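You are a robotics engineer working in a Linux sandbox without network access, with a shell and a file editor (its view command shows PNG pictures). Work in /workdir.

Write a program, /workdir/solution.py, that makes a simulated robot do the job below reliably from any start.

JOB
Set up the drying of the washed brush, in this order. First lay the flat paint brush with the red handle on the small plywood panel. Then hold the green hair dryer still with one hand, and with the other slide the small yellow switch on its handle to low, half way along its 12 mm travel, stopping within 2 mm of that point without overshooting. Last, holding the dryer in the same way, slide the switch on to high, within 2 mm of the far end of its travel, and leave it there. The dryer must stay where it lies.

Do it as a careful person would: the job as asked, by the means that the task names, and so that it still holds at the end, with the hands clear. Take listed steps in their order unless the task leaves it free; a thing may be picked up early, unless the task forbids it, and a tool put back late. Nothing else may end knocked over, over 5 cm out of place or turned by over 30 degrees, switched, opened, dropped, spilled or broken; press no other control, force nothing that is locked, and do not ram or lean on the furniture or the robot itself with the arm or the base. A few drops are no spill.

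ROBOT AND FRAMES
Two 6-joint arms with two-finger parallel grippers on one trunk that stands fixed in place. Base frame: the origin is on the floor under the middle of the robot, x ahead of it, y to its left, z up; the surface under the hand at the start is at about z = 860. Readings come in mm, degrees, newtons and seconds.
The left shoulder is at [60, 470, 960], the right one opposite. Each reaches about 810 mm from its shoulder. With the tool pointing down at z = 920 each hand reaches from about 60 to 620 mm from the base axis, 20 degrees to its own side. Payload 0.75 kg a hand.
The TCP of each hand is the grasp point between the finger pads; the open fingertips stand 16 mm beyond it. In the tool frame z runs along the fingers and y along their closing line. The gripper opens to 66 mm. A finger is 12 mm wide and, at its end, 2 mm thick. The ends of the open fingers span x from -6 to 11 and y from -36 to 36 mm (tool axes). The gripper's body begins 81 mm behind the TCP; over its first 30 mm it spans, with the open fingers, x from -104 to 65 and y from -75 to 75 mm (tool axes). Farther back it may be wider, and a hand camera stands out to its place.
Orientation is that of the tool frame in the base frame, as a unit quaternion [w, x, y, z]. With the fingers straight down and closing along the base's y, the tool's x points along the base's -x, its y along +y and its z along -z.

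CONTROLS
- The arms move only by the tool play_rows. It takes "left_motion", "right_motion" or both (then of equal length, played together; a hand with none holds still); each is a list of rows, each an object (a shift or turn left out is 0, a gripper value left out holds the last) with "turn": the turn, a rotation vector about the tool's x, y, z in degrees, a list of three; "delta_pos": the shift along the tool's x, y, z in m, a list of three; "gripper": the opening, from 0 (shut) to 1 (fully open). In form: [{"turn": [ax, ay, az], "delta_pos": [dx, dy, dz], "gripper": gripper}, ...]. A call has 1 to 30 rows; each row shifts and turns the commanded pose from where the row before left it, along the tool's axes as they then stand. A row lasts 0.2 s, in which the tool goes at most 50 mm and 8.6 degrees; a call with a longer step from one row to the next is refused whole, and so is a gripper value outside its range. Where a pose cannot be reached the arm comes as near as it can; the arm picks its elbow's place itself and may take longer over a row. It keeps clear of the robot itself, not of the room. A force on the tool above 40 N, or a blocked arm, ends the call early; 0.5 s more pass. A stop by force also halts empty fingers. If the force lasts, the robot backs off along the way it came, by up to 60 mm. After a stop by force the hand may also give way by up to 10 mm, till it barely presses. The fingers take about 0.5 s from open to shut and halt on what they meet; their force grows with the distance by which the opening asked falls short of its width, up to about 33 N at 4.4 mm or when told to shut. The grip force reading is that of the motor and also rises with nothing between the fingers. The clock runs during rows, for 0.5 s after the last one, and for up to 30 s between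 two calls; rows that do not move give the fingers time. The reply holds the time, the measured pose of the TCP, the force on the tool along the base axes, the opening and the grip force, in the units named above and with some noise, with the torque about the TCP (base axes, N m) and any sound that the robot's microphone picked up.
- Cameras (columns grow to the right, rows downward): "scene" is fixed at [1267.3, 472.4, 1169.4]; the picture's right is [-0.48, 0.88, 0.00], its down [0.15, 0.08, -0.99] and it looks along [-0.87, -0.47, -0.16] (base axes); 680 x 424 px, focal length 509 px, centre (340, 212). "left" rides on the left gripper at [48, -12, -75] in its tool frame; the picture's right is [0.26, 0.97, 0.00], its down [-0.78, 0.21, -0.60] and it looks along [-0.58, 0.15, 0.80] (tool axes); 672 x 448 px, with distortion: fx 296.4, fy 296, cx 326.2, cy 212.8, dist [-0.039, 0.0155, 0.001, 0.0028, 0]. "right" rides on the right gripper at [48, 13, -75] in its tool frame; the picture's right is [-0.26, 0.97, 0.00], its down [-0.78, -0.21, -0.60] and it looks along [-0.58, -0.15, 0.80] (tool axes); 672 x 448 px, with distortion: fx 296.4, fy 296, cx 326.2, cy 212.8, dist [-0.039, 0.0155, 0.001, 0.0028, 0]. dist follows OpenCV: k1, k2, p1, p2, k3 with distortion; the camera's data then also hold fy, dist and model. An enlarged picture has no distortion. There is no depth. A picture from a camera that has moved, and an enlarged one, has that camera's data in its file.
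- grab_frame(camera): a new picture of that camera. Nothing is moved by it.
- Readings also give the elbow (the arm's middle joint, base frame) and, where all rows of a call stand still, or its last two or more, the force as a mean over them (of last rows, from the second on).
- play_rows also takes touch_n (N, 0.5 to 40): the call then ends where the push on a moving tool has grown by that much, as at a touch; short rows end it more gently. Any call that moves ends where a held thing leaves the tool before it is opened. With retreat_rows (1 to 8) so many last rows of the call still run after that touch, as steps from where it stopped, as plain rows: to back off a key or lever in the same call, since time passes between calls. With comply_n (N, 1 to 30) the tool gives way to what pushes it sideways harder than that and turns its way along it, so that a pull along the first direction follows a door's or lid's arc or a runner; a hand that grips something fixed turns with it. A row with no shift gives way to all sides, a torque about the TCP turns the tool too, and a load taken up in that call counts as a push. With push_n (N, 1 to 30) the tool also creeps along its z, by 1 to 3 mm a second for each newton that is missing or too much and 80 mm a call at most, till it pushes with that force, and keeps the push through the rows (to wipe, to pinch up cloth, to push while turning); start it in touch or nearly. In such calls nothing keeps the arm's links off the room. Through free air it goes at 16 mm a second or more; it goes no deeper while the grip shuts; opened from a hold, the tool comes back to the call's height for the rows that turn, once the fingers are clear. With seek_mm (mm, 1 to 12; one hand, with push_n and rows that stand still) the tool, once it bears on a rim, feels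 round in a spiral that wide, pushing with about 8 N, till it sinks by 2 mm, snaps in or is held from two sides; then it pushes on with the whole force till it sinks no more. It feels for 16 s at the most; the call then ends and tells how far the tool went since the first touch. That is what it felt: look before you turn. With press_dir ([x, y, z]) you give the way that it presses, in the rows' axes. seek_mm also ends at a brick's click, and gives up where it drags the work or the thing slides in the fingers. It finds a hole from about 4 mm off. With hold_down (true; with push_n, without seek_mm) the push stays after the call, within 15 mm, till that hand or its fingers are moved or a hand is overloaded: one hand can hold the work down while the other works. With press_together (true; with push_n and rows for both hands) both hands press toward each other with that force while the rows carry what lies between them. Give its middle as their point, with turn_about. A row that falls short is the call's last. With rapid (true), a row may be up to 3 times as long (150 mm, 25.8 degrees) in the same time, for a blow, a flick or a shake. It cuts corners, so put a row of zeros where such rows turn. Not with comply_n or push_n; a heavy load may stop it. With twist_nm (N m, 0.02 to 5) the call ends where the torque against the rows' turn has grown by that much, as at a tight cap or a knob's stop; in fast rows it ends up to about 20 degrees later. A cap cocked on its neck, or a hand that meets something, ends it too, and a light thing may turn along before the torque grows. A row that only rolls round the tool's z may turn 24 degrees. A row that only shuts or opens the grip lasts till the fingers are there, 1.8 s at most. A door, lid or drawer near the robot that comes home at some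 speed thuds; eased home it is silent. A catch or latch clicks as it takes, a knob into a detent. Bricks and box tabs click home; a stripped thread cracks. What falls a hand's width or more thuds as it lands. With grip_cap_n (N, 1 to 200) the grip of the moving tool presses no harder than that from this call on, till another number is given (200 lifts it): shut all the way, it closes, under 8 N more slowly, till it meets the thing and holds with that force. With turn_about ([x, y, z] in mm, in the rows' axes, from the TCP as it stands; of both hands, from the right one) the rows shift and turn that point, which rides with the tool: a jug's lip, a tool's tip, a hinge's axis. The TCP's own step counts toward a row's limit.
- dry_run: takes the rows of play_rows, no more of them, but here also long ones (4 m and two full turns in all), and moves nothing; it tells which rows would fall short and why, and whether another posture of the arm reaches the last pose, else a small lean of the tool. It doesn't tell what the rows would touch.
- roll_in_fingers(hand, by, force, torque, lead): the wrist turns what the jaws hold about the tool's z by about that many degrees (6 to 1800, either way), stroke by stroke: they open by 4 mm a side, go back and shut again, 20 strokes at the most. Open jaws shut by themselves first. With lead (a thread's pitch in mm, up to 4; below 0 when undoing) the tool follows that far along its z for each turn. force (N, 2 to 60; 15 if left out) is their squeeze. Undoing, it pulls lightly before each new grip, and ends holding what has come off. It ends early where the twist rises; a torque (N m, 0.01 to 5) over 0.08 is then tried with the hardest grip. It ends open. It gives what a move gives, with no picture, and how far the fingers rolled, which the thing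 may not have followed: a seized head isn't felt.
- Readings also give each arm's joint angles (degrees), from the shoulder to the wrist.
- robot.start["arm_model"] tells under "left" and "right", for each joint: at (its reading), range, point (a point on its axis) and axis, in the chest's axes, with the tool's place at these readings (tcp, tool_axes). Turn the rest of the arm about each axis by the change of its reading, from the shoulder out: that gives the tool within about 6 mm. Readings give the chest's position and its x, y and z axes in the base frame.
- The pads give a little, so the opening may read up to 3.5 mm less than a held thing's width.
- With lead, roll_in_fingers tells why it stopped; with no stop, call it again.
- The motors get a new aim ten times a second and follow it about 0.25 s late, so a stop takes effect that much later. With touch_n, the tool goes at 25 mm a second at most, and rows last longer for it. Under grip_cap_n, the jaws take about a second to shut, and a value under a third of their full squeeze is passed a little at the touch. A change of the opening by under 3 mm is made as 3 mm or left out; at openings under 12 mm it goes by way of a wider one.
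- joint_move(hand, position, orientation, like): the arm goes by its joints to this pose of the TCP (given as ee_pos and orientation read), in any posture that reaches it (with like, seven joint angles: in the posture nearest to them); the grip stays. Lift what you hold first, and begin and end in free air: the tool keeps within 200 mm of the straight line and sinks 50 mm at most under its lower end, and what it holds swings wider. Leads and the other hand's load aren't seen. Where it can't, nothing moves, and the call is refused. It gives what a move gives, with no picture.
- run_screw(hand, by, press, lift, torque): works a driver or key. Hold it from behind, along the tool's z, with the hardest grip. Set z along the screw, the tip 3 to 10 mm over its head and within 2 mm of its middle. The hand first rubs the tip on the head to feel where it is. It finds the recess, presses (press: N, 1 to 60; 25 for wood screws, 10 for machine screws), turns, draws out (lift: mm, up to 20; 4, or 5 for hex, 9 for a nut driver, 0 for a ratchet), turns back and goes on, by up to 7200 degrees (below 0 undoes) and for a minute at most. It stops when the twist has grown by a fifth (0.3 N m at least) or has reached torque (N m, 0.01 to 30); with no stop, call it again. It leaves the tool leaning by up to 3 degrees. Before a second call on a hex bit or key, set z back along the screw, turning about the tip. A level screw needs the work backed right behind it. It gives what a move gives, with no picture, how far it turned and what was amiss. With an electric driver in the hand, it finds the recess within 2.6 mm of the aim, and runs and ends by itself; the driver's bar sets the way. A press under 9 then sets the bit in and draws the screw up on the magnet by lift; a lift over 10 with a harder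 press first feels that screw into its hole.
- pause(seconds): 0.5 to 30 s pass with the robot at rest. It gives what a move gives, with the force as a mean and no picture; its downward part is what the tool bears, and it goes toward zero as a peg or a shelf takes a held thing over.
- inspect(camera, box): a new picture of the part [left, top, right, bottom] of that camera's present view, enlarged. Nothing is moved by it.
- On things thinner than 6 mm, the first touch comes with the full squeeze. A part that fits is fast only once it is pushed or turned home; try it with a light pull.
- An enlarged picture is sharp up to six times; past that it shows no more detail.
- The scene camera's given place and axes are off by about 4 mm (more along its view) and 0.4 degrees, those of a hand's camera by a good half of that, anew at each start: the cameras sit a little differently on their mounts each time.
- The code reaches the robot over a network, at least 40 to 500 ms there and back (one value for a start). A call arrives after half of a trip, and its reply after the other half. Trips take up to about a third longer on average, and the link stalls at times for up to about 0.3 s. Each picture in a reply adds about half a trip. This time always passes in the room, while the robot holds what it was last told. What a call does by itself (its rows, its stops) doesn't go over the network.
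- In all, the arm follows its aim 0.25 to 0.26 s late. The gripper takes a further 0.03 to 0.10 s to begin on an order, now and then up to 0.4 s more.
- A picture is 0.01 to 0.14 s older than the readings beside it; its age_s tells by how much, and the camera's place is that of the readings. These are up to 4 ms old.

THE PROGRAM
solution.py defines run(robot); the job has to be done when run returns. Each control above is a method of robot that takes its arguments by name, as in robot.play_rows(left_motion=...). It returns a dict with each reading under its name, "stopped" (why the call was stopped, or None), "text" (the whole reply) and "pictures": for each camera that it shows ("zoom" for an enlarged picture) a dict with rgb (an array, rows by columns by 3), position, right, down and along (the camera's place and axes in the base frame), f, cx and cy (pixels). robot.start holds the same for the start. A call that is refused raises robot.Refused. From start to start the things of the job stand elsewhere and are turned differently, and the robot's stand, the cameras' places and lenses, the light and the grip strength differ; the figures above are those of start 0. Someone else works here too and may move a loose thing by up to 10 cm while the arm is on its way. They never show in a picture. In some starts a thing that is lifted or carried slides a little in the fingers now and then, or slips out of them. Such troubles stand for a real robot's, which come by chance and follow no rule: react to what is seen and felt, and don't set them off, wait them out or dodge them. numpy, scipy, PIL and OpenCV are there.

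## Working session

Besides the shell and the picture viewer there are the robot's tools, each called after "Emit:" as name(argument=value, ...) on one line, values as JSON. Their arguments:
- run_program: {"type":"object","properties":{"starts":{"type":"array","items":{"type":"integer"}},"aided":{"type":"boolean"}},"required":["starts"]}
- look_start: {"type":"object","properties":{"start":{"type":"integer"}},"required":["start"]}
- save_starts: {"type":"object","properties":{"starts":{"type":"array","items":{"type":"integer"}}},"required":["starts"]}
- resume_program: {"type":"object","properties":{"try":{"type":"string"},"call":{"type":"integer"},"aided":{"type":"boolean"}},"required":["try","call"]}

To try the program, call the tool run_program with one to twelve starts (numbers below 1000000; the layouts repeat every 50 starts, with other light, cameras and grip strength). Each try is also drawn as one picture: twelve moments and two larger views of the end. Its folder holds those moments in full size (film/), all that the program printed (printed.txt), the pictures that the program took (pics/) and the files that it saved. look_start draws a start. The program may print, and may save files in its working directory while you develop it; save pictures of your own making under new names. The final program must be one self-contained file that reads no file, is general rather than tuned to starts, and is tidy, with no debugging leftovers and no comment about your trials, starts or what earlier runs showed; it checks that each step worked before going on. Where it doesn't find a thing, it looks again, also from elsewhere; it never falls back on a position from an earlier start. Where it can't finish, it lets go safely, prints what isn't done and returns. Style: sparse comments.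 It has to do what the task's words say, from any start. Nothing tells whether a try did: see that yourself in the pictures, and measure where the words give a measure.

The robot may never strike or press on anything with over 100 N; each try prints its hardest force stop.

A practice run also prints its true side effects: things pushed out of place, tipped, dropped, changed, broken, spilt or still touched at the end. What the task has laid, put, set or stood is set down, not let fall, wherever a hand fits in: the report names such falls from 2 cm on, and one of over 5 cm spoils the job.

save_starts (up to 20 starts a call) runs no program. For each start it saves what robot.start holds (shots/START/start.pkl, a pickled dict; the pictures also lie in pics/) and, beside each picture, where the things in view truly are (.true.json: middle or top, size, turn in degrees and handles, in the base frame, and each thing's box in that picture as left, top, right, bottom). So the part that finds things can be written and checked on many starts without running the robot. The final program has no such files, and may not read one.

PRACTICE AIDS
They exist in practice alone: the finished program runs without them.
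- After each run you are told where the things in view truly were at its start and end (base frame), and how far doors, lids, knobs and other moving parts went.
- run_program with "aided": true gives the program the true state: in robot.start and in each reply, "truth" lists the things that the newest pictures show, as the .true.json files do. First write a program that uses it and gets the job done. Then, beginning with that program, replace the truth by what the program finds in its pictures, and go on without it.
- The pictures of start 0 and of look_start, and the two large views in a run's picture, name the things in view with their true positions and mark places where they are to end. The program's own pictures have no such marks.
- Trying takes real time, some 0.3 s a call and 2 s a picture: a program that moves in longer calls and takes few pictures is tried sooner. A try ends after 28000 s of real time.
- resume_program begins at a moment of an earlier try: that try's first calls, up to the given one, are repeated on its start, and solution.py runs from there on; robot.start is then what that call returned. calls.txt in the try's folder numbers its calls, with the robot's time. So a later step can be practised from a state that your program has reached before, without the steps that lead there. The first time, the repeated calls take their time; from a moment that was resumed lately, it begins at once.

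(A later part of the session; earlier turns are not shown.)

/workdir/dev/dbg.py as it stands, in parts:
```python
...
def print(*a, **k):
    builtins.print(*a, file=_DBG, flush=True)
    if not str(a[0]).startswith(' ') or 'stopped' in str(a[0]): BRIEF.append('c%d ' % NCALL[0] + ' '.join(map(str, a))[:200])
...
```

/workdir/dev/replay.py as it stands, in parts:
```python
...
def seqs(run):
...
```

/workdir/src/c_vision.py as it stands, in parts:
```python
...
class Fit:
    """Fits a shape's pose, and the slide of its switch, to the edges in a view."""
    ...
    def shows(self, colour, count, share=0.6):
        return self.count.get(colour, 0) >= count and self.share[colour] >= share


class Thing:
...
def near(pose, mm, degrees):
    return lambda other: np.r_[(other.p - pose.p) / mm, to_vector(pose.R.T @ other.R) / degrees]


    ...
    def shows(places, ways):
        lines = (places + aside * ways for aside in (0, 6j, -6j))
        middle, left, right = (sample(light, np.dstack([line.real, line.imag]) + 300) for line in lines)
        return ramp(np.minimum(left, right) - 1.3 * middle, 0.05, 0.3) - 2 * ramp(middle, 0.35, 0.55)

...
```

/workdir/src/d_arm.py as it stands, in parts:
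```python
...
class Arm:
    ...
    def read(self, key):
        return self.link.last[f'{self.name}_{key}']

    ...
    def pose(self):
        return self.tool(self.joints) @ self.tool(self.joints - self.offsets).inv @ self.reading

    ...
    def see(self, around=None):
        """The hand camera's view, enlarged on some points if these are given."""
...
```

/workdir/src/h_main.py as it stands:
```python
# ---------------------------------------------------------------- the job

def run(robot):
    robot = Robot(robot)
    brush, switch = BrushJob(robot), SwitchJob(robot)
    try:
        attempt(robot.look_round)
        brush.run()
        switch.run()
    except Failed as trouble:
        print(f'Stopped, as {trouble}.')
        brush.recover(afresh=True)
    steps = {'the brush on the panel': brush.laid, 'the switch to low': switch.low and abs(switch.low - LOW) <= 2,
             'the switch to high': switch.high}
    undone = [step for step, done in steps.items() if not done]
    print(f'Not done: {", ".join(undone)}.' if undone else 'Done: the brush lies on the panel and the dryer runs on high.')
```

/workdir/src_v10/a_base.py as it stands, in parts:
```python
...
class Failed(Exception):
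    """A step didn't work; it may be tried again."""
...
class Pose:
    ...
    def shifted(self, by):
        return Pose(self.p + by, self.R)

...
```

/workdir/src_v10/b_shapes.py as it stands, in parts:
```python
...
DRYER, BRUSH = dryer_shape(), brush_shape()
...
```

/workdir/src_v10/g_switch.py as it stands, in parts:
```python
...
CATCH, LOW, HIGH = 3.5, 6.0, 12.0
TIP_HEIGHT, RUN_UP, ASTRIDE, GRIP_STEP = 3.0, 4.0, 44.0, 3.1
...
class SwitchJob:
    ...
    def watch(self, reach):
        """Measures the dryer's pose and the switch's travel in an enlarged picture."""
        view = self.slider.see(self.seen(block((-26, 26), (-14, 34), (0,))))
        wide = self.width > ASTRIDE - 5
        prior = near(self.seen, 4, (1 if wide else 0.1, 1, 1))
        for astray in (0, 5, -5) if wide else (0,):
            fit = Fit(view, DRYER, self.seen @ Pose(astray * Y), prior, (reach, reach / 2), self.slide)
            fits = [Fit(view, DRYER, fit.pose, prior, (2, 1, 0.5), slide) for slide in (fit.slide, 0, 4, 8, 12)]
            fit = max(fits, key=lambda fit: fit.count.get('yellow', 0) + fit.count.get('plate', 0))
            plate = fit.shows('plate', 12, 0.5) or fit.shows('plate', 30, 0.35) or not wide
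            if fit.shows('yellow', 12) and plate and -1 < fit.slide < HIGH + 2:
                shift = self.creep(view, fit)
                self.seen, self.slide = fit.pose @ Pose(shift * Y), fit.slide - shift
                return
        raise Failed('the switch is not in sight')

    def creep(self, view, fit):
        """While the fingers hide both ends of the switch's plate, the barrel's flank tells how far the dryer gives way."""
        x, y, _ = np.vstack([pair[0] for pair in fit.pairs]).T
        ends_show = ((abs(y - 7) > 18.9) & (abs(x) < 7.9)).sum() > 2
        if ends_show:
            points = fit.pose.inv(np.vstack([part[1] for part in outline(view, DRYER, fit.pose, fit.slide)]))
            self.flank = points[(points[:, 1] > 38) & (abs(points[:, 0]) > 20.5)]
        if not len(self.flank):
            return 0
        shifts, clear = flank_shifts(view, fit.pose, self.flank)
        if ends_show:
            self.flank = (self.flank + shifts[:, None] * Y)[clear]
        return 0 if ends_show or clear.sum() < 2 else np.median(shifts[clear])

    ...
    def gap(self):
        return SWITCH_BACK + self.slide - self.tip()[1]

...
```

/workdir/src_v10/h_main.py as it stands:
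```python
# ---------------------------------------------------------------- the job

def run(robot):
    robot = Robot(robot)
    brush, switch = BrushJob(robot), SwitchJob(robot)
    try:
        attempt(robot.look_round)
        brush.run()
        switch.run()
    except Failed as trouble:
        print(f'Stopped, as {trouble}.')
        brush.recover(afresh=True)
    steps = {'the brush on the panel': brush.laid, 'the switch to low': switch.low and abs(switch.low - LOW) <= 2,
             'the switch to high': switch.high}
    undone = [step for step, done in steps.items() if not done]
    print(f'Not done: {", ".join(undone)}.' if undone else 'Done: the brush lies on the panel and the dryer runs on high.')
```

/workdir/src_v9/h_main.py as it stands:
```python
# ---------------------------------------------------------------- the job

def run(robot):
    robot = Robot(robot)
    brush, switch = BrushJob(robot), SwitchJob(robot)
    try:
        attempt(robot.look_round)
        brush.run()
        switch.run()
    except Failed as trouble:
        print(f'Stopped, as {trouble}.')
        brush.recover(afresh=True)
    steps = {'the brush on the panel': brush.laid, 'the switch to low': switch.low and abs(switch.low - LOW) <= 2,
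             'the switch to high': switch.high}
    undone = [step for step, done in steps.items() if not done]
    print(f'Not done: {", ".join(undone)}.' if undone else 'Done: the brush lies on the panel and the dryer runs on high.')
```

Emit:
run_program(starts=[46,96,146,47,97,147,437,44,94,469,478,41], aided=true)

```text
start 46: the program ran to its end; ended at 274 s after 193 calls; force stops 0; side effects: none; picture: runs/054_start46/film.png
truly, at the start (base frame, mm): paint brush middle [399.0, -490.0, 868.0], turned 36.0 degrees; plywood painting panel middle [408.0, 62.0, 869.0], turned -169.0 degrees; hair dryer middle [497.0, -172.0, 890.0], turned -86.0 degrees; hair dryer switch middle [484.0, -212.0, 916.0], slid to -0.0 (shut 0.0, open 12.0); spray can cap middle [635.0, 450.0, 1034.0], turned -80.0 degrees; spray nozzle middle [597.0, 622.0, 1008.0], slid to -0.0 (shut 0.0, open 3.0); black spray can middle [635.0, 450.0, 943.0], turned -80.0 degrees; webbing spray can middle [597.0, 622.0, 929.0], turned -53.0 degrees
truly, at the end (base frame, mm): paint brush middle [401.0, 48.0, 886.0], turned -170.0 degrees; plywood painting panel middle [408.0, 62.0, 869.0], turned -169.0 degrees; hair dryer middle [497.0, -174.0, 890.0], turned -86.0 degrees; hair dryer switch middle [496.0, -213.0, 917.0], slid to 12.0 (shut 0.0, open 12.0); spray can cap middle [635.0, 450.0, 1034.0], turned -80.0 degrees; black spray can middle [635.0, 450.0, 943.0], turned -80.0 degrees; spray can cap middle [770.0, 415.0, 1034.0], turned -105.0 degrees
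truly, parts that move: hair dryer switch slides from 0 (shut) to 12 (open) mm: -0 at the start, -0 to 12 on the way, 12 at the end; spray nozzle slides from 0 (shut) to 3 (open) mm: -0 at the start, -0 to -0 on the way, -0 at the end
x-76/50 | right handle | left ferrule | laid c82 | hold left 0/0 | (5.2) | s=5.2/5.3 | c167 The switch rests at 5.2 mm. | s=11.9/12.0 | c185 The switch rests at 11.9 mm. | c193 Done: the brush lies on the panel and the dryer runs on high.

start 96: the program ran to its end; ended at 237 s after 167 calls; force stops 0; side effects: none; picture: runs/054_start96/film.png
truly, at the start (base frame, mm): paint brush middle [399.0, -490.0, 868.0], turned 36.0 degrees; plywood painting panel middle [408.0, 62.0, 869.0], turned -169.0 degrees; hair dryer middle [497.0, -172.0, 890.0], turned -86.0 degrees; hair dryer switch middle [484.0, -212.0, 916.0], slid to -0.0 (shut 0.0, open 12.0); spray can cap middle [635.0, 450.0, 1034.0], turned -80.0 degrees; spray nozzle middle [597.0, 622.0, 1008.0], slid to -0.0 (shut 0.0, open 3.0); black spray can middle [635.0, 450.0, 943.0], turned -80.0 degrees; webbing spray can middle [597.0, 622.0, 929.0], turned -53.0 degrees; spray can cap middle [770.0, 415.0, 1034.0], turned -105.0 degrees; grey painted glass shard middle [421.0, 806.0, 865.0], turned -90.0 degrees; white spray can middle [770.0, 415.0, 943.0], turned -105.0 degrees; white painted glass shard middle [478.0, 805.0, 865.0], turned -90.0 degrees; shard tray middle [450.0, 850.0, 877.0], turned -90.0 degrees
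truly, at the end (base frame, mm): paint brush middle [440.0, 148.0, 886.0], turned -165.0 degrees; plywood painting panel middle [440.0, 152.0, 869.0], turned -165.0 degrees; hair dryer middle [498.0, -173.0, 890.0], turned -86.0 degrees; hair dryer switch middle [497.0, -212.0, 917.0], slid to 12.0 (shut 0.0, open 12.0); spray can cap middle [635.0, 450.0, 1034.0], turned -80.0 degrees; black spray can middle [635.0, 450.0, 943.0], turned -80.0 degrees
truly, parts that move: hair dryer switch slides from 0 (shut) to 12 (open) mm: -0 at the start, -0 to 12 on the way, 12 at the end; spray nozzle slides from 0 (shut) to 3 (open) mm: -0 at the start, -0 to -0 on the way, -0 at the end
x-76/50 | right handle | left ferrule | laid c83 | hold left 0/0 | (4.4) | (6.1) | s=6.1/6.2 | c144 The switch rests at 6.1 mm. | s=11.9/12.0 | c159 The switch rests at 11.9 mm. | c167 Done: the brush lies on the panel and the dryer runs on high.

start 146: the program ran to its end; ended at 252 s after 177 calls; force stops 0; side effects: none; picture: runs/054_start146/film.png
truly, at the start (base frame, mm): paint brush middle [399.0, -490.0, 868.0], turned 36.0 degrees; plywood painting panel middle [408.0, 62.0, 869.0], turned -169.0 degrees; hair dryer middle [497.0, -172.0, 890.0], turned -86.0 degrees; hair dryer switch middle [484.0, -212.0, 916.0], slid to -0.0 (shut 0.0, open 12.0); spray can cap middle [635.0, 450.0, 1034.0], turned -80.0 degrees; spray nozzle middle [597.0, 622.0, 1008.0], slid to -0.0 (shut 0.0, open 3.0); black spray can middle [635.0, 450.0, 943.0], turned -80.0 degrees; webbing spray can middle [597.0, 622.0, 929.0], turned -53.0 degrees; spray can cap middle [770.0, 415.0, 1034.0], turned -105.0 degrees; white spray can middle [770.0, 415.0,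 943.0], turned -105.0 degrees; grey painted glass shard middle [421.0, 806.0, 865.0], turned -90.0 degrees; white painted glass shard middle [478.0, 805.0, 865.0], turned -90.0 degrees
truly, at the end (base frame, mm): paint brush middle [407.0, 56.0, 886.0], turned -167.0 degrees; plywood painting panel middle [408.0, 62.0, 869.0], turned -169.0 degrees; hair dryer middle [495.0, -175.0, 890.0], turned -87.0 degrees; hair dryer switch middle [494.0, -214.0, 917.0], slid to 12.0 (shut 0.0, open 12.0); spray can cap middle [635.0, 450.0, 1034.0], turned -80.0 degrees
truly, parts that move: hair dryer switch slides from 0 (shut) to 12 (open) mm: -0 at the start, -0 to 12 on the way, 12 at the end; spray nozzle slides from 0 (shut) to 3 (open) mm: -0 at the start, -0 to -0 on the way, -0 at the end
x-76/50 | right handle | left ferrule | laid c78 | hold left 0/0 | (5.2) | s=0.6/5.2 | (5.2) | s=5.2/5.2 | c151 The switch rests at 5.2 mm. | s=12.0/12.0 | c169 The switch rests at 12.1 mm. | c177 Done: the brush lies on the panel and the dryer runs on high.

start 47: the program ran to its end; ended at 236 s after 167 calls; force stops 0; side effects: none; picture: runs/054_start47/film.png
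truly, at the start (base frame, mm): paint brush middle [546.0, -282.0, 868.0], turned 93.0 degrees; plywood painting panel middle [410.0, 288.0, 869.0], turned 82.0 degrees; hair dryer middle [498.0, -31.0, 891.0], turned 173.0 degrees; hair dryer switch middle [458.0, -10.0, 910.0], slid to -0.0 (shut 0.0, open 12.0)
truly, at the end (base frame, mm): paint brush middle [410.0, 281.0, 886.0], turned 81.0 degrees; plywood painting panel middle [410.0, 288.0, 869.0], turned 82.0 degrees; hair dryer middle [497.0, -32.0, 891.0], turned 173.0 degrees; hair dryer switch middle [456.0, -23.0, 912.0], slid to 12.0 (shut 0.0, open 12.0)
truly, parts that move: hair dryer switch slides from 0 (shut) to 12 (open) mm: -0 at the start, -0 to 12 on the way, 12 at the end; hair dryer impeller turns from 0 (shut) to 360 (open) degrees: -0.3 at the start, -0.3 to -0.3 on the way, -0.3 at the end; spray nozzle slides from 0 (shut) to 3 (open) mm: -0 at the start, -0 to -0 on the way, -0 at the end
x-76/50 | right handle | left ferrule | laid c81 | hold right 54/56 | (4.7) | (5.4) | s=5.5/5.4 | c141 The switch rests at 5.5 mm. | s=12.1/12.0 | c158 The switch rests at 12.1 mm. | c167 Done: the brush lies on the panel and the dryer runs on high.

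start 97: the program ran to its end; ended at 216 s after 149 calls; force stops 0; side effects: none; picture: runs/054_start97/film.png
truly, at the start (base frame, mm): paint brush middle [546.0, -282.0, 868.0], turned 93.0 degrees; plywood painting panel middle [410.0, 288.0, 869.0], turned 82.0 degrees; hair dryer middle [498.0, -31.0, 891.0], turned 173.0 degrees; hair dryer switch middle [458.0, -10.0, 910.0], slid to -0.0 (shut 0.0, open 12.0)
truly, at the end (base frame, mm): paint brush middle [410.0, 283.0, 886.0], turned 82.0 degrees; plywood painting panel middle [412.0, 287.0, 869.0], turned 82.0 degrees; hair dryer middle [497.0, -34.0, 891.0], turned 171.0 degrees; hair dryer switch middle [456.0, -24.0, 912.0], slid to 12.0 (shut 0.0, open 12.0)
truly, parts that move: hair dryer switch slides from 0 (shut) to 12 (open) mm: -0 at the start, -0 to 12 on the way, 12 at the end; hair dryer impeller turns from 0 (shut) to 360 (open) degrees: -0.3 at the start, -0.3 to -0.3 on the way, -0.3 at the end; spray nozzle slides from 0 (shut) to 3 (open) mm: -0 at the start, -0 to -0 on the way, -0 at the end
x-76/50 | right handle | left ferrule | laid c78 | hold right 54/56 | (5.3) | s=5.3/5.3 | c125 The switch rests at 5.3 mm. | s=11.9/12.0 | c140 The switch rests at 12.0 mm. | c149 Done: the brush lies on the panel and the dryer runs on high.

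start 147: the program ran to its end; ended at 229 s after 164 calls; force stops 0; side effects: none; picture: runs/054_start147/film.png
truly, at the start (base frame, mm): paint brush middle [546.0, -282.0, 868.0], turned 93.0 degrees; plywood painting panel middle [410.0, 288.0, 869.0], turned 82.0 degrees; hair dryer middle [498.0, -31.0, 891.0], turned 173.0 degrees; hair dryer switch middle [458.0, -10.0, 910.0], slid to -0.0 (shut 0.0, open 12.0)
truly, at the end (base frame, mm): paint brush middle [411.0, 296.0, 886.0], turned 82.0 degrees; plywood painting panel middle [409.0, 288.0, 869.0], turned 82.0 degrees; hair dryer middle [496.0, -36.0, 891.0], turned 173.0 degrees; hair dryer switch middle [455.0, -27.0, 912.0], slid to 12.0 (shut 0.0, open 12.0); spray can cap middle [635.0, 550.0, 1034.0], turned -80.0 degrees; black spray can middle [635.0, 550.0, 943.0], turned -80.0 degrees; spray can cap middle [770.0, 515.0, 1034.0], turned -105.0 degrees
truly, parts that move: hair dryer switch slides from 0 (shut) to 12 (open) mm: -0 at the start, -0 to 12 on the way, 12 at the end
x-76/50 | right handle | left ferrule | laid c80 | hold right 54/56 | (4.6) | (5.9) | s=6.0/6.0 | c137 The switch rests at 6.0 mm. | s=12.0/12.0 | c155 The switch rests at 12.0 mm. | c164 Done: the brush lies on the panel and the dryer runs on high.

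start 437: the program ran to its end; ended at 283 s after 213 calls; force stops 0; side effects: none; picture: runs/054_start437/film.png
truly, at the start (base frame, mm): paint brush middle [499.0, -262.0, 868.0], turned -145.0 degrees; plywood painting panel middle [392.0, 225.0, 869.0], turned 1.0 degrees; hair dryer middle [407.0, -67.0, 891.0], turned -92.0 degrees; hair dryer switch middle [390.0, -108.0, 910.0], slid to -0.0 (shut 0.0, open 12.0)
truly, at the end (base frame, mm): paint brush middle [385.0, 223.0, 886.0], turned -168.0 degrees; plywood painting panel middle [392.0, 225.0, 869.0], turned 1.0 degrees; hair dryer middle [408.0, -67.0, 891.0], turned -92.0 degrees; hair dryer switch middle [402.0, -109.0, 912.0], slid to 12.0 (shut 0.0, open 12.0)
truly, parts that move: hair dryer switch slides from 0 (shut) to 12 (open) mm: -0 at the start, -0 to 12 on the way, 12 at the end; hair dryer impeller turns from 0 (shut) to 360 (open) degrees: -1.6 at the start, -1.6 to -1.6 on the way, -1.6 at the end
g2 | g3 | x26/66 | slid | g31 | c68 Brush: the brush is not where it was seen from afar. | g32 | g29 | x36/65 | right ferrule | left handle | laid c144 | hold left 54/56 | (5.8) | s=5.9/5.8 | c189 The switch rests at 5.9 mm. | s=12.1/12.0 | c204 The switch rests at 12.0 mm. | c213 Done: the brush lies on the panel and the dryer runs on high.

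start 44: the program ran to its end; ended at 341 s after 216 calls; force stops 0; side effects: none; picture: runs/054_start44/film.png
truly, at the start (base frame, mm): paint brush middle [456.0, -163.0, 868.0], turned -172.0 degrees; plywood painting panel middle [482.0, 342.0, 869.0], turned -101.0 degrees; hair dryer middle [382.0, 45.0, 887.0], turned -82.0 degrees; hair dryer switch middle [371.0, 4.0, 912.0], slid to -0.0 (shut 0.0, open 12.0)
truly, at the end (base frame, mm): paint brush middle [487.0, 341.0, 886.0], turned 79.0 degrees; plywood painting panel middle [482.0, 342.0, 869.0], turned -101.0 degrees; hair dryer middle [383.0, 43.0, 887.0], turned -83.0 degrees; hair dryer switch middle [384.0, 5.0, 914.0], slid to 12.0 (shut 0.0, open 12.0); black spray can middle [635.0, 550.0, 943.0], turned -80.0 degrees
truly, parts that move: hair dryer switch slides from 0 (shut) to 12 (open) mm: -0 at the start, -0 to 12 on the way, 12 at the end; hair dryer impeller turns from 0 (shut) to 360 (open) degrees: -1.8 at the start, -1.8 to -1.8 on the way, -1.8 at the end; spray nozzle slides from 0 (shut) to 3 (open) mm: -0 at the start, -0 to -0 on the way, -0 at the end
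g-1 | g2 | x-76/49 | slid | g39 | g38 | x36/66 | right ferrule | left handle | laid c130 | hold left 54/56 | (4.6) | (6.0) | s=5.9/5.9 | c192 The switch rests at 5.9 mm. | s=12.0/12.0 | c207 The switch rests at 12.0 mm. | c216 Done: the brush lies on the panel and the dryer runs on high.

start 94: the program ran to its end; ended at 328 s after 218 calls; force stops 0; side effects: none; picture: runs/054_start94/film.png
truly, at the start (base frame, mm): paint brush middle [456.0, -163.0, 868.0], turned -172.0 degrees; plywood painting panel middle [482.0, 342.0, 869.0], turned -101.0 degrees; hair dryer middle [382.0, 45.0, 887.0], turned -82.0 degrees; hair dryer switch middle [371.0, 4.0, 912.0], slid to -0.0 (shut 0.0, open 12.0)
truly, at the end (base frame, mm): paint brush middle [488.0, 345.0, 886.0], turned 80.0 degrees; plywood painting panel middle [482.0, 342.0, 869.0], turned -101.0 degrees; hair dryer middle [381.0, 43.0, 887.0], turned -83.0 degrees; hair dryer switch middle [381.0, 4.0, 914.0], slid to 12.0 (shut 0.0, open 12.0); spray can cap middle [635.0, 550.0, 1034.0], turned -80.0 degrees; black spray can middle [635.0, 550.0, 943.0], turned -80.0 degrees; spray can cap middle [770.0, 515.0, 1034.0], turned -105.0 degrees
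truly, parts that move: hair dryer switch slides from 0 (shut) to 12 (open) mm: -0 at the start, -0 to 12 on the way, 12 at the end; hair dryer impeller turns from 0 (shut) to 360 (open) degrees: -1.8 at the start, -1.8 to -1.8 on the way, -1.8 at the end; spray nozzle slides from 0 (shut) to 3 (open) mm: -0 at the start, -0 to -0 on the way, -0 at the end
g-1 | g-0 | x-76/49 | slid | g39 | g36 | x36/66 | right ferrule | left handle | laid c133 | hold left 54/55 | (4.5) | (5.6) | s=5.6/5.6 | c191 The switch rests at 5.6 mm. | s=12.0/12.0 | c209 The switch rests at 12.0 mm. | c218 Done: the brush lies on the panel and the dryer runs on high.

start 469: the program ran to its end; ended at 288 s after 163 calls; force stops 0; side effects: none; picture: runs/054_start469/film.png
truly, at the start (base frame, mm): paint brush middle [516.0, -489.0, 868.0], turned 34.0 degrees; plywood painting panel middle [410.0, 216.0, 869.0], turned -57.0 degrees; hair dryer middle [399.0, -118.0, 891.0], turned -173.0 degrees; hair dryer switch middle [355.0, -108.0, 910.0], slid to -0.0 (shut 0.0, open 12.0); spray can cap middle [635.0, 450.0, 1034.0], turned -80.0 degrees; spray nozzle middle [597.0, 622.0, 1008.0], slid to -0.0 (shut 0.0, open 3.0); black spray can middle [635.0, 450.0, 943.0], turned -80.0 degrees; webbing spray can middle [597.0, 622.0, 929.0], turned -53.0 degrees
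truly, at the end (base frame, mm): paint brush middle [404.0, 217.0, 886.0], turned 123.0 degrees; plywood painting panel middle [410.0, 216.0, 869.0], turned -57.0 degrees; hair dryer middle [397.0, -121.0, 891.0], turned -174.0 degrees; hair dryer switch middle [355.0, -122.0, 912.0], slid to 12.0 (shut 0.0, open 12.0)
truly, parts that move: hair dryer switch slides from 0 (shut) to 12 (open) mm: -0 at the start, -0 to 12 on the way, 12 at the end; spray nozzle slides from 0 (shut) to 3 (open) mm: -0 at the start, -0 to -0 on the way, -0 at the end
x-76/50 | right handle | left ferrule | laid c77 | hold right 54/53 | (4.3) | (5.9) | s=5.9/6.0 | c138 The switch rests at 5.9 mm. | s=12.0/12.0 | c153 The switch rests at 12.0 mm. | c163 Done: the brush lies on the panel and the dryer runs on high.

start 478: the program ran to its end; ended at 232 s after 173 calls; force stops 0; side effects: none; picture: runs/054_start478/film.png
truly, at the start (base frame, mm): paint brush middle [533.0, -438.0, 868.0], turned -58.0 degrees; plywood painting panel middle [429.0, 216.0, 869.0], turned 165.0 degrees; hair dryer middle [457.0, -67.0, 892.0], turned -134.0 degrees; hair dryer switch middle [416.0, -87.0, 911.0], slid to -0.0 (shut 0.0, open 12.0)
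truly, at the end (base frame, mm): paint brush middle [431.0, 229.0, 886.0], turned 11.0 degrees; plywood painting panel middle [429.0, 217.0, 869.0], turned 166.0 degrees; hair dryer middle [455.0, -67.0, 892.0], turned -132.0 degrees; hair dryer switch middle [424.0, -96.0, 912.0], slid to 12.0 (shut 0.0, open 12.0); spray can cap middle [635.0, 500.0, 1034.0], turned -80.0 degrees; black spray can middle [635.0, 500.0, 943.0], turned -80.0 degrees; hair dryer impeller middle [466.0, -153.0, 900.0], turned to 308676.8 degrees (shut 0.0, open 360.0)
truly, parts that move: hair dryer switch slides from 0 (shut) to 12 (open) mm: -0 at the start, -0 to 12 on the way, 12 at the end; hair dryer impeller turns from 0 (shut) to 360 (open) degrees: -0.7 at the start, -0.7 to 308677 on the way, 308677 at the end
x-76/50 | right handle | left ferrule | laid c88 | hold left 54/56 | (4.9) | s=4.4/4.4 | (5.8) | s=5.6/5.6 | c149 The switch rests at 5.6 mm. | s=12.0/12.0 | c164 The switch rests at 12.0 mm. | c173 Done: the brush lies on the panel and the dryer runs on high.

start 41: the program ran to its end; ended at 256 s after 163 calls; force stops 0; side effects: none; picture: runs/054_start41/film.png
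truly, at the start (base frame, mm): paint brush middle [402.0, -414.0, 868.0], turned -101.0 degrees; plywood painting panel middle [482.0, 215.0, 869.0], turned 104.0 degrees; hair dryer middle [532.0, -86.0, 888.0], turned -25.0 degrees; hair dryer switch middle [561.0, -116.0, 914.0], slid to -0.0 (shut 0.0, open 12.0); hair dryer impeller middle [609.0, -49.0, 906.0], turned to -1.3 degrees (shut 0.0, open 360.0)
truly, at the end (base frame, mm): paint brush middle [491.0, 203.0, 886.0], turned 103.0 degrees; plywood painting panel middle [484.0, 215.0, 869.0], turned 104.0 degrees; hair dryer middle [535.0, -86.0, 888.0], turned -25.0 degrees; hair dryer switch middle [569.0, -106.0, 915.0], slid to 12.0 (shut 0.0, open 12.0)
truly, parts that move: hair dryer switch slides from 0 (shut) to 12 (open) mm: -0 at the start, -0 to 12 on the way, 12 at the end; hair dryer impeller turns from 0 (shut) to 360 (open) degrees: -1.3 at the start, -1.3 to 289092 on the way, 289092 at the end
x-76/50 | right handle | left ferrule | laid c85 | hold left 54/57 | (3.8) | (6.1) | s=6.1/6.1 | c139 The switch rests at 6.1 mm. | s=12.0/12.0 | c154 The switch rests at 12.0 mm. | c156    [short stopped] 156 right 5 row 4 (the arm is stretched; short by 12.0 mm and 0.0 degrees) | c163 Done: the brush lies on the panel and the dryer runs on high.
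```

```bash
cd /workdir && grep -n "watch\|let_rest\|push_to\|fit dryer\|jaws" runs/054_start146/dbg.txt | tail -60 | cut -c1-260
```

```text
25: jaws c21-22 0.0s right (np.float64(50.30927835051546),) w 50.0 F 0.0
28: jaws c34-35 0.0s right (0,) w 30.4 F 23.0
39: jaws c47-48 0.0s left (0,) w 50.0 F 22.8
41: jaws c48-49 0.0s right (66.0,) w 66.0 F 0.0
47: jaws c71-72 0.0s left (66.0,) w 65.9 F 0.0
49: jaws c75-76 0.0s left (66.0,) w 66.0 F 0.1
65:  f021 c87 fit dryer [ 489.7 -198.1  908.3] -85.8 up [8.9 8.2] err [ 5.7 13.9 -1.2 -1.2 -0.6  1.3] {'green': (40, 0.95)}
67:  f022 c90 fit dryer [ 491.1 -200.1  908.6] -85.7 up [8.4 7.4] err [ 7.1 11.9 -0.9 -0.8  0.2  1.3] {'green': (52, 0.93)}
68: jaws c90-91 0.0s left (0,) w 0.0 F 17.4
72: jaws c107-108 0.0s right (44.0,) w 44.0 F 0.1
74:  f023 c110 fit dryer [ 489.3 -204.3  906.7] -85.7 up [8.5 9.2] err [ 6.5  8.3 -1.8  0.6 -1.5  1.7] {'yellow': (41, 1.0), 'plate': (76, 0.95), 'green': (91, 0.96)}
75: watch c110-111 0.2s w 44.0/44.0 tip [26.2 -5.3 92.7] s 0.03 true -0.0 off -5.3 dryer [496.0, -173.0, 888.0] -86.0 12
77: watch c114-115 0.2s w 44.0/44.0 tip [10.3 -9.3 40.7] s 0.06 true -0.0 off -9.3 dryer [496.0, -173.0, 888.0] -86.0 12
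79: watch c117-118 0.2s w 44.0/44.0 tip [ 4.3 -9.1 17.5] s 0.17 true -0.0 off -9.3 dryer [496.0, -173.0, 888.0] -86.0 12
81: watch c120-121 0.2s w 44.0/44.0 tip [ -1.2 -10.3   3.5] s 0.08 true -0.0 off -10.3 dryer [496.0, -173.0, 888.0] -86.0 12
82: jaws c121-122 0.0s right (np.float64(37.05376599907815),) w 37.0 F 0.1
83: watch c122-123 0.2s w 37.1/37.0 tip [-0.7 -7.3  2.2] s 0.07 true -0.0 off -7.4 dryer [496.0, -173.0, 889.0] -86.0 11
84: jaws c123-124 0.0s right (np.float64(33.95376599907815),) w 34.1 F 0.3
85: watch c124-125 0.2s w 34.0/34.1 tip [-0.8 -5.8  2.1] s 0.13 true 0.1 off -6.0 dryer [496.0, -173.0, 888.0] -86.0 12
86: jaws c125-126 0.0s right (np.float64(30.85376599907815),) w 31.5 F 1.5
87: watch c126-127 0.2s w 30.9/31.5 tip [-1.1 -4.8  2. ] s 0.86 true 1.0 off -5.7 dryer [496.0, -173.0, 888.0] -86.0 12
88: jaws c127-128 0.0s right (np.float64(27.753765999078148),) w 27.9 F 1.0
89: watch c128-129 0.2s w 27.8/27.9 tip [-1.4 -4.6  2. ] s 1.21 true 1.3 off -5.8 dryer [497.0, -173.0, 888.0] -86.0 12
90: jaws c129-130 0.0s right (np.float64(24.653765999078146),) w 25.5 F 1.2
91: watch c130-131 0.2s w 24.7/25.5 tip [-1.6 -4.1  2.1] s 1.34 true 1.4 off -5.4 dryer [498.0, -173.0, 888.0] -86.0 12
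92: jaws c131-132 0.0s right (np.float64(21.553765999078145),) w 21.7 F 0.5
93: watch c132-133 0.2s w 21.6/21.7 tip [-2.2 -3.5  2.1] s 2.34 true 2.5 off -5.8 dryer [499.0, -173.0, 888.0] -86.0 12
94: jaws c133-134 0.0s right (np.float64(18.453765999078144),) w 18.6 F 0.1
95: watch c134-135 0.2s w 18.5/18.6 tip [-2.5 -2.6  1.9] s 3.33 true 3.4 off -5.9 dryer [499.0, -173.0, 888.0] -86.0 12
96: jaws c135-136 0.0s right (np.float64(15.353765999078144),) w 15.8 F 0.1
97:  f035 c137 fit dryer [ 489.6 -206.9  906.4] -85.1 up [ 8.1 10.1] err [ 3.8  5.7 -2.   1.1 -2.4  2.5] {'yellow': (60, 1.0), 'plate': (18, 0.64), 'green': (21, 0.24)}
98: watch c136-137 0.2s w 15.4/15.8 tip [-2.6 -0.7  1.7] s 5.16 true 5.2 off -5.8 dryer [499.0, -173.0, 888.0] -86.0 12
99: push_to c121-137 1.7s None
100: jaws c137-138 0.0s right (44.0,) w 43.7 F 0.1
101:  f036 c140 fit dryer [ 489.7 -207.2  907.2] -86.7 up [ 7.7 10.7] err [10.2  5.9 -1.2  1.4 -3.   3. ] {'yellow': (80, 1.0), 'plate': (51, 0.57), 'green': (9, 0.08)}
102: watch c139-140 0.2s w 44.0/43.8 tip [ -2.4 -12.6   2.3] s 0.58 true 5.2 off -13.2 dryer [494.0, -174.0, 888.0] -88.0 12
103: let_rest c137-140 0.2s None
105: watch c144-145 0.2s w 42.5/43.8 tip [ 4.3 -4.  15.5] s 5.33 true 5.2 off -9.4 dryer [494.0, -174.0, 888.0] -88.0 12
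107: watch c148-149 0.2s w 42.5/43.8 tip [-0.6 -8.9  3.4] s 5.18 true 5.2 off -14.1 dryer [494.0, -174.0, 888.0] -88.0 12
108: push_to c149-149 0.0s None
109: watch c150-151 0.2s w 44.0/43.8 tip [-0.9 -9.8  3.9] s 5.15 true 5.2 off -14.9 dryer [494.0, -175.0, 888.0] -88.0 12
110: let_rest c149-151 0.2s None
112: jaws c152-153 0.0s right (np.float64(32.45307487439622),) w 32.8 F 0.1
113: watch c153-154 0.2s w 32.5/32.8 tip [-1.  -3.8  4.7] s 5.18 true 5.2 off -9.0 dryer [494.0, -175.0, 888.0] -88.0 12
114: jaws c155-156 0.0s right (np.float64(29.35307487439622),) w 29.8 F 0.1
115: watch c156-157 0.2s w 29.4/29.8 tip [-1.1 -1.7  5.6] s 5.16 true 5.2 off -6.9 dryer [494.0, -175.0, 888.0] -88.0 12
116: jaws c158-159 0.0s right (np.float64(26.25307487439622),) w 25.9 F 0.0
117: watch c159-160 0.2s w 26.3/25.9 tip [-2.1  1.8  8.4] s 7.56 true 7.2 off -5.8 dryer [495.0, -175.0, 890.0] -87.0 11
119: jaws c161-162 0.0s right (np.float64(23.153074874396218),) w 22.8 F 0.0
120: watch c162-163 0.2s w 23.2/22.8 tip [-2.1  5.3 10.3] s 11.95 true 12.0 off -6.6 dryer [495.0, -175.0, 889.0] -87.0 11
121: push_to c151-163 0.8s False
122: jaws c163-164 0.0s right (np.float64(33.21680329741822),) w 32.8 F 0.1
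123: watch c165-166 0.2s w 33.2/32.8 tip [-2.5  1.1  9.9] s 11.98 true 12.0 off -10.9 dryer [495.0, -175.0, 889.0] -87.0 11
124: let_rest c163-166 0.2s None
125: jaws c166-167 0.0s right (40.0,) w 39.8 F 0.2
126: watch c168-169 0.2s w 40.0/39.8 tip [ 4.6 -8.7 24.5] s 12.06 true 12.0 off -20.7 dryer [495.0, -175.0, 889.0] -87.0 11
129: jaws c172-173 0.0s right (66.0,) w 65.8 F 0.0
131: jaws c176-177 0.0s left (66.0,) w 65.9 F 0.0
```

```bash
cd /workdir && ls runs/054_start146/ | head -60; cp runs/054_start146/f036_fit_dryer.jpg /tmp/a.jpg; cp runs/054_start146/f035_fit_dryer.jpg /tmp/b.jpg; python3 -c "
import cv2,numpy as np
a=cv2.imread('/tmp/a.jpg');b=cv2.imread('/tmp/b.jpg');cv2.imwrite('/tmp/m.png',np.hstack([b,a]))"; ls dev
```

```text
calls.txt
dbg.txt
f001_find_dryer.jpg
f002_find_panel.jpg
f003_find_panel.jpg
f004_find_dryer.jpg
f005_find_dryer.jpg
f006_find_brush.jpg
f007_find_brush.jpg
f008_cord.jpg
f009_fit_brush.jpg
f010_fit_brush.jpg
f011_cord.jpg
f012_fit_brush.jpg
f013_fit_brush.jpg
f014_fit_brush.jpg
f015_find_panel.jpg
f016_find_panel.jpg
f017_find_brush.jpg
f018_find_dryer.jpg
f019_find_dryer.jpg
f020_find_dryer.jpg
f021_fit_dryer.jpg
f022_fit_dryer.jpg
f023_fit_dryer.jpg
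f024_fit_dryer.jpg
f025_fit_dryer.jpg
f026_fit_dryer.jpg
f027_fit_dryer.jpg
f028_fit_dryer.jpg
f029_fit_dryer.jpg
f030_fit_dryer.jpg
f031_fit_dryer.jpg
f032_fit_dryer.jpg
f033_fit_dryer.jpg
f034_fit_dryer.jpg
f035_fit_dryer.jpg
f036_fit_dryer.jpg
f037_fit_dryer.jpg
f038_fit_dryer.jpg
f039_fit_dryer.jpg
f040_fit_dryer.jpg
f041_fit_dryer.jpg
f042_fit_dryer.jpg
f043_fit_dryer.jpg
f044_fit_dryer.jpg
f045_fit_dryer.jpg
film
film.png
log.pkl
pics
printed.txt
solution.py
carry.py
cord1.py
cordset.pkl
cordset.py
core0.py
dbg.py
e1.py
e2.py
e3.py
e4.py
e5.py
e6.py
e7.py
e8.py
layouts.py
m1.py
m2.py
m3.py
mont.py
plans.py
plans1.py
replay.py
rests.py
shape.py
showlog.py
solution_028.py
solution_032.py
solution_052.py
steps.py
util.py
```

View /tmp/m.png

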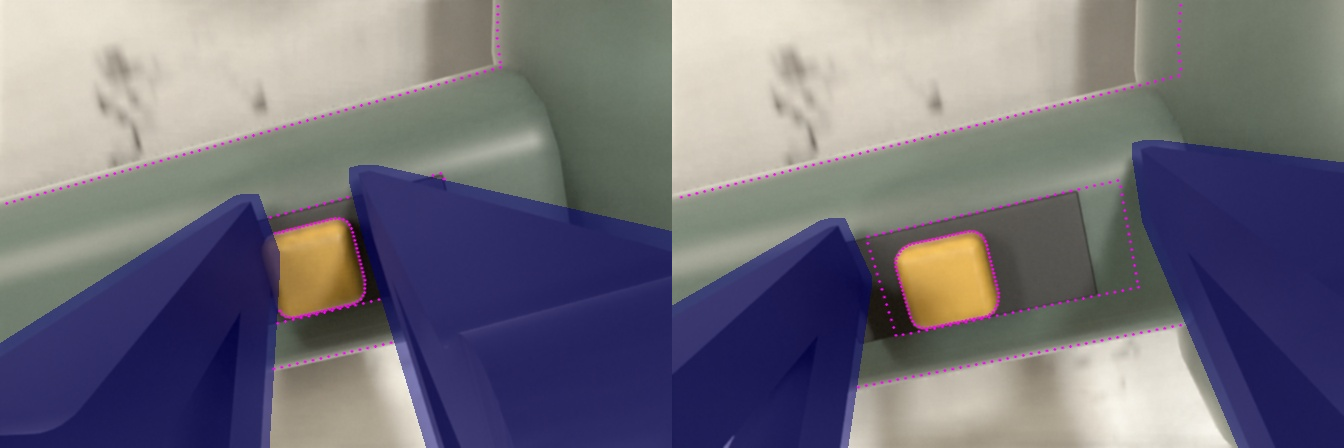

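```bash
cd /workdir && cat dev/replay.py | head -60; python3 - <<'E'
import re,glob,numpy as np
E=[]
for f in sorted(glob.glob('runs/0[45]*/dbg.txt')):
    if int(f[5:8])<44: continue
    for l in open(f):
        m=re.search(r'watch (c\d+)-\d+ .* w ([\d.]+)/.* s (-?[\d.]+) true (-?[\d.]+)',l)
        if m:
            e=float(m[3])-float(m[4]); E.append(e)
            if abs(e)>0.9: print(f[5:-8],m[1],m[2],m[3],m[4])
E=np.array(E);print(len(E),E.mean(),np.percentile(abs(E),[50,90,99]))
E
```

```text
exec(open('/workdir/dev/util.py').read())
import re,glob,os
def seqs(run):
    txt=open(f'/workdir/runs/{run}/dbg.txt').read()
    lens={}
    for m in re.finditer(r'learn .*? (left|right) .* lens \[(.*?)\]',txt): lens[m[1]]=np.array(m[2].split(),float)
    log=load(run); out=[]; white={}
    for e in log:
        if e['cam'] in lens and not e['zoom'] and e['cam'] not in white: white[e['cam']]=white_of(e['pic']['rgb'])
    cur=None
    for e in log:
        if not e['zoom']: cur=None; continue
        if cur is None: cur=[]; out.append(cur)
        h=e['cam']; tool=toolpose(e); v=View(e['pic'],white[h]); L=tool.inv@v.camera
        v.camera=tool@Pose(lens[h],L.R); w=e['state'][h+'_gripper_width']
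        v.hide(placed(fingers(w,62),tool),int(1+v.f/100))
        cur.append((v,w,e['truth']['hair dryer switch']['now'],true_poses(e['truth'])['dryer'],tool))
    return out
def first(v,t):
    fits=[Fit([v],DRYER,t.shifted(d),near(t,15,3),(12,8,4,2,1)) for d in [0*X,8*X,-8*X,8*Y,-8*Y]]
    return max(fits,key=lambda f:f.count.get('yellow',0)+f.count.get('plate',0))
def watch0(v,seen,slide,reach=4,deg=1,mm=4,shape=DRYER):
    fit = Fit([v], shape, seen, near(seen, mm, deg), (reach, reach / 2), slide)
    fits = [Fit([v], shape, fit.pose, near(seen, mm, deg), (2, 1, 0.5), s) for s in (fit.slide,)]
    return max(fits, key=lambda fit: fit.count.get('yellow', 0) + fit.count.get('plate', 0))
054_start146 c139 44.0 0.58 5.2
899 -0.0039043381535039004 [0.07 0.18 0.38]
```

```bash
cd /workdir && cat dev/util.py | head -40; nproc; cat > dev/rewatch.py <<'E'
import sys
exec(open('/workdir/dev/replay.py').read())
from multiprocessing import Pool
import types
cv2.setNumThreads(1)
class Fake(SwitchJob):
    def __init__(self): self.flank=[]; self.slide=0.
def variant(name):
    def watch(self, reach):
        view = self.slider.see(None)
        wide = self.width > ASTRIDE - 5
        prior, fits = near(self.seen, 4, (1 if wide else 0.1, 1, 1)), []
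        for astray in (0, 5, -5) if wide or name=='all' else (0,):
            rough = Fit(view, DRYER, self.seen @ Pose(astray * Y), prior, (reach, reach / 2), self.slide)
            fits += [(Fit(view, DRYER, rough.pose, prior, (2, 1, 0.5), slide),astray) for slide in (rough.slide, 0, 4, 8, 12)]
        fit = max(fits, key=lambda f: f[0].count.get('yellow', 0) + f[0].count.get('plate', 0) - 0.6*abs(f[1]))[0]
        plate = fit.shows('plate', 12, 0.5) or fit.shows('plate', 30, 0.35) or not wide
        if not (fit.shows('yellow', 12) and plate and -1 < fit.slide < HIGH + 2): raise Failed('x')
        shift = self.creep(view, fit)
        self.seen, self.slide = fit.pose @ Pose(shift * Y), fit.slide - shift
    return SwitchJob.watch if name=='now' else watch
def job(run):
    out={}
    S=seqs(run)
    for name in ('now','wide','all'):
        errs=[]
        for seq in S:
            f=Fake(); v,w,s,t,tool=seq[0]
            fits=[Fit(v,DRYER,t.shifted(d),near(t,15,3),(12,8,4,2,1),s) for d in [0*X,8*X,-8*X,8*Y,-8*Y,16*X,-16*X,16*Y,-16*Y]]
            f.seen=max(fits,key=lambda f:f.count.get('yellow',0)+f.count.get('plate',0)).pose; f.slide=s
            for v,w,s,t,tool in seq:
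                f.slider=types.SimpleNamespace(see=lambda a:v); f.width=w
                try: variant(name)(f,4); errs.append((f.slide-s,w))
                except Failed: errs.append((99,w))
        out[name]=errs
    return run,out
if __name__=='__main__':
    runs=[os.path.basename(p) for k in sys.argv[1:] for p in sorted(glob.glob(f'/workdir/runs/{k}_*'))]
    with Pool(os.cpu_count()) as p: res=p.map(job,runs)
    for name in ('now','wide','all'):
        E=np.array([e for r,o in res for e in o[name]])[:,0]
        print(name,len(E),np.percentile(abs(E),[50,90,99]).round(2).tolist(),[(r,i,round(e[0],1),round(e[1])) for r,o in res for i,e in enumerate(o[name]) if abs(e[0])>0.7])
E
time python3 dev/rewatch.py 054
```

```text
import sys,pickle,json,time
for f in ('a_base','b_shapes','c_vision'): exec(open(f'/workdir/src/{f}.py').read())
np.set_printoptions(precision=2,suppress=True,linewidth=200)
def quat2R(q): return Rotation.from_quat([q[1], q[2], q[3], q[0]]).as_matrix()
def draw(view,shape,pose,slide=0,gamma=0.75,im=None):
    if im is None:
        im=(255*(np.clip(view.sharp,0,255)/255.)**gamma).astype(np.uint8); im[view.hidden>0]=im[view.hidden>0]//2+np.array([0,0,60],np.uint8)
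    for c,P,n in outline(view,shape,pose,slide):
        for u in view.project(P): cv2.circle(im,tuple((u*8).astype(int)),6,(255,0,255),-1,cv2.LINE_AA,3)
    return im
def true_poses(T):
    out={}
    if 'paint brush' in T: b=T['paint brush']; out['brush']=Pose(b['centre'],rot(Z,b['yaw']))
    if 'plywood painting panel' in T: b=T['plywood painting panel']; out['panel']=Pose(np.add(b['centre'],[0,0,9]),rot(Z,b['yaw']))
    if 'hair dryer' in T:
        b=T['hair dryer']; rock=0 if b['tilt']<=8 else math.sqrt(b['tilt']**2-7.8**2)
        R=rot(Z,b['yaw'])@rot(X,7.7)@rot(Y,-rock); out['dryer']=Pose(np.array(b['centre'])+R@[41.6,-13,16],R)
    return out
def things(): return dict(brush=Thing('brush',BRUSH,'red',8),panel=Thing('panel',PANEL,'wood',18),dryer=Thing('dryer',DRYER,'green',47,DRYER_SLOPE,8.6))
def grid(ims,cols,out='/tmp/m.png',scale=1):
    h=max(i.shape[0] for i in ims);w=max(i.shape[1] for i in ims); rows=-(-len(ims)//cols); M=np.zeros((rows*h,cols*w,3),np.uint8)
    for k,i in enumerate(ims): M[k//cols*h:k//cols*h+i.shape[0],k%cols*w:k%cols*w+i.shape[1]]=i
    cv2.imwrite(out,cv2.resize(M,None,fx=scale,fy=scale,interpolation=cv2.INTER_AREA)[...,::-1])
def load(run):
    log=pickle.load(open(f'/workdir/runs/{run}/log.pkl','rb'))
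    for e in log:
        if 'jpg' in e['pic']: e['pic']['rgb']=cv2.imdecode(e['pic'].pop('jpg'),1)
    return log
def toolpose(e,h=None):
    h=h or e['cam']; return Pose(e['state'][h+'_ee_pos'],quat2R(e['state'][h+'_orientation']))
2Traceback (most recent call last):
  File "/workdir/dev/rewatch.py", line 6, in <module>
    class Fake(SwitchJob):
               ^^^^^^^^^
NameError: name 'SwitchJob' is not defined

real	0m0.514s
user	0m0.559s
sys	0m0.059s
```

```bash
cd /workdir && sed -i "s#^from multiprocessing import Pool#for f in ('d_arm','e_room','f_brush','g_switch'): exec(open(f'/workdir/src/{f}.py').read())\nfrom multiprocessing import Pool#" dev/rewatch.py && export OMP_NUM_THREADS=1 OPENBLAS_NUM_THREADS=1 && time python3 dev/rewatch.py 054
```

```text
now 218 [0.08, 0.2, 0.59] [('054_start146', 12, np.float64(-5.2), 44), ('054_start146', 13, np.float64(-1.8), 44)]
wide 218 [0.08, 0.2, 0.51] []
all 218 [0.08, 0.2, 0.51] []
real	1m53.162s
user	3m40.903s
sys	0m0.455s
```

```bash
cd /workdir && export OMP_NUM_THREADS=1 OPENBLAS_NUM_THREADS=1 && time python3 dev/rewatch.py 047 048 050
```

```text
now 663 [0.08, 0.22, 0.36] []
wide 663 [0.08, 0.22, 0.36] []
all 663 [0.08, 0.22, 0.37] [('050_start438', 6, np.float64(0.7), 30)]
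real	6m24.078s
user	11m30.387s
sys	0m1.407s
```

```bash
cd /workdir && python3 - <<'E'
def sub(path, a, b):
    s = open(path).read(); assert s.count(a) == 1, (path, a, s.count(a)); open(path, 'w').write(s.replace(a, b))
s=open('src/g_switch.py').read()
a=s.index("        prior = near(self.seen, 4, (1 if wide"); b=s.index("    def creep(")
sub('src/g_switch.py', s[a:b], """        prior, fits = near(self.seen, 4, (1 if wide else 0.1, 1, 1)), []
        for astray in (0, 5, -5) if wide else (0,):
            rough = Fit(view, DRYER, self.seen @ Pose(astray * Y), prior, (reach, reach / 2), self.slide)
            fits += [Fit(view, DRYER, rough.pose, prior, (2, 1, 0.5), slide) for slide in (rough.slide, 0, 4, 8, 12)]
        fit = max(fits, key=lambda fit: fit.count.get('yellow', 0) + fit.count.get('plate', 0) - fit.pose.gap(self.seen)[0] / 2)
        plate = fit.shows('plate', 12, 0.5) or fit.shows('plate', 30, 0.35) or not wide
        if not (fit.shows('yellow', 12) and plate and -1 < fit.slide < HIGH + 2):
            raise Failed('the switch is not in sight')
        shift = self.creep(view, fit)
        self.seen, self.slide = fit.pose @ Pose(shift * Y), fit.slide - shift

""")
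E
awk 'length>130' src/*.py; sed -i "s/for name in ('now','wide','all')/for name in ('now',)/" dev/rewatch.py; export OMP_NUM_THREADS=1 OPENBLAS_NUM_THREADS=1; time python3 dev/rewatch.py 054 050; ./build.sh src/h_main.py
```

```text
now 420 [0.08, 0.23, 0.52] []
1657 solution.py
real	1m15.968s
user	2m26.260s
sys	0m0.695s
```

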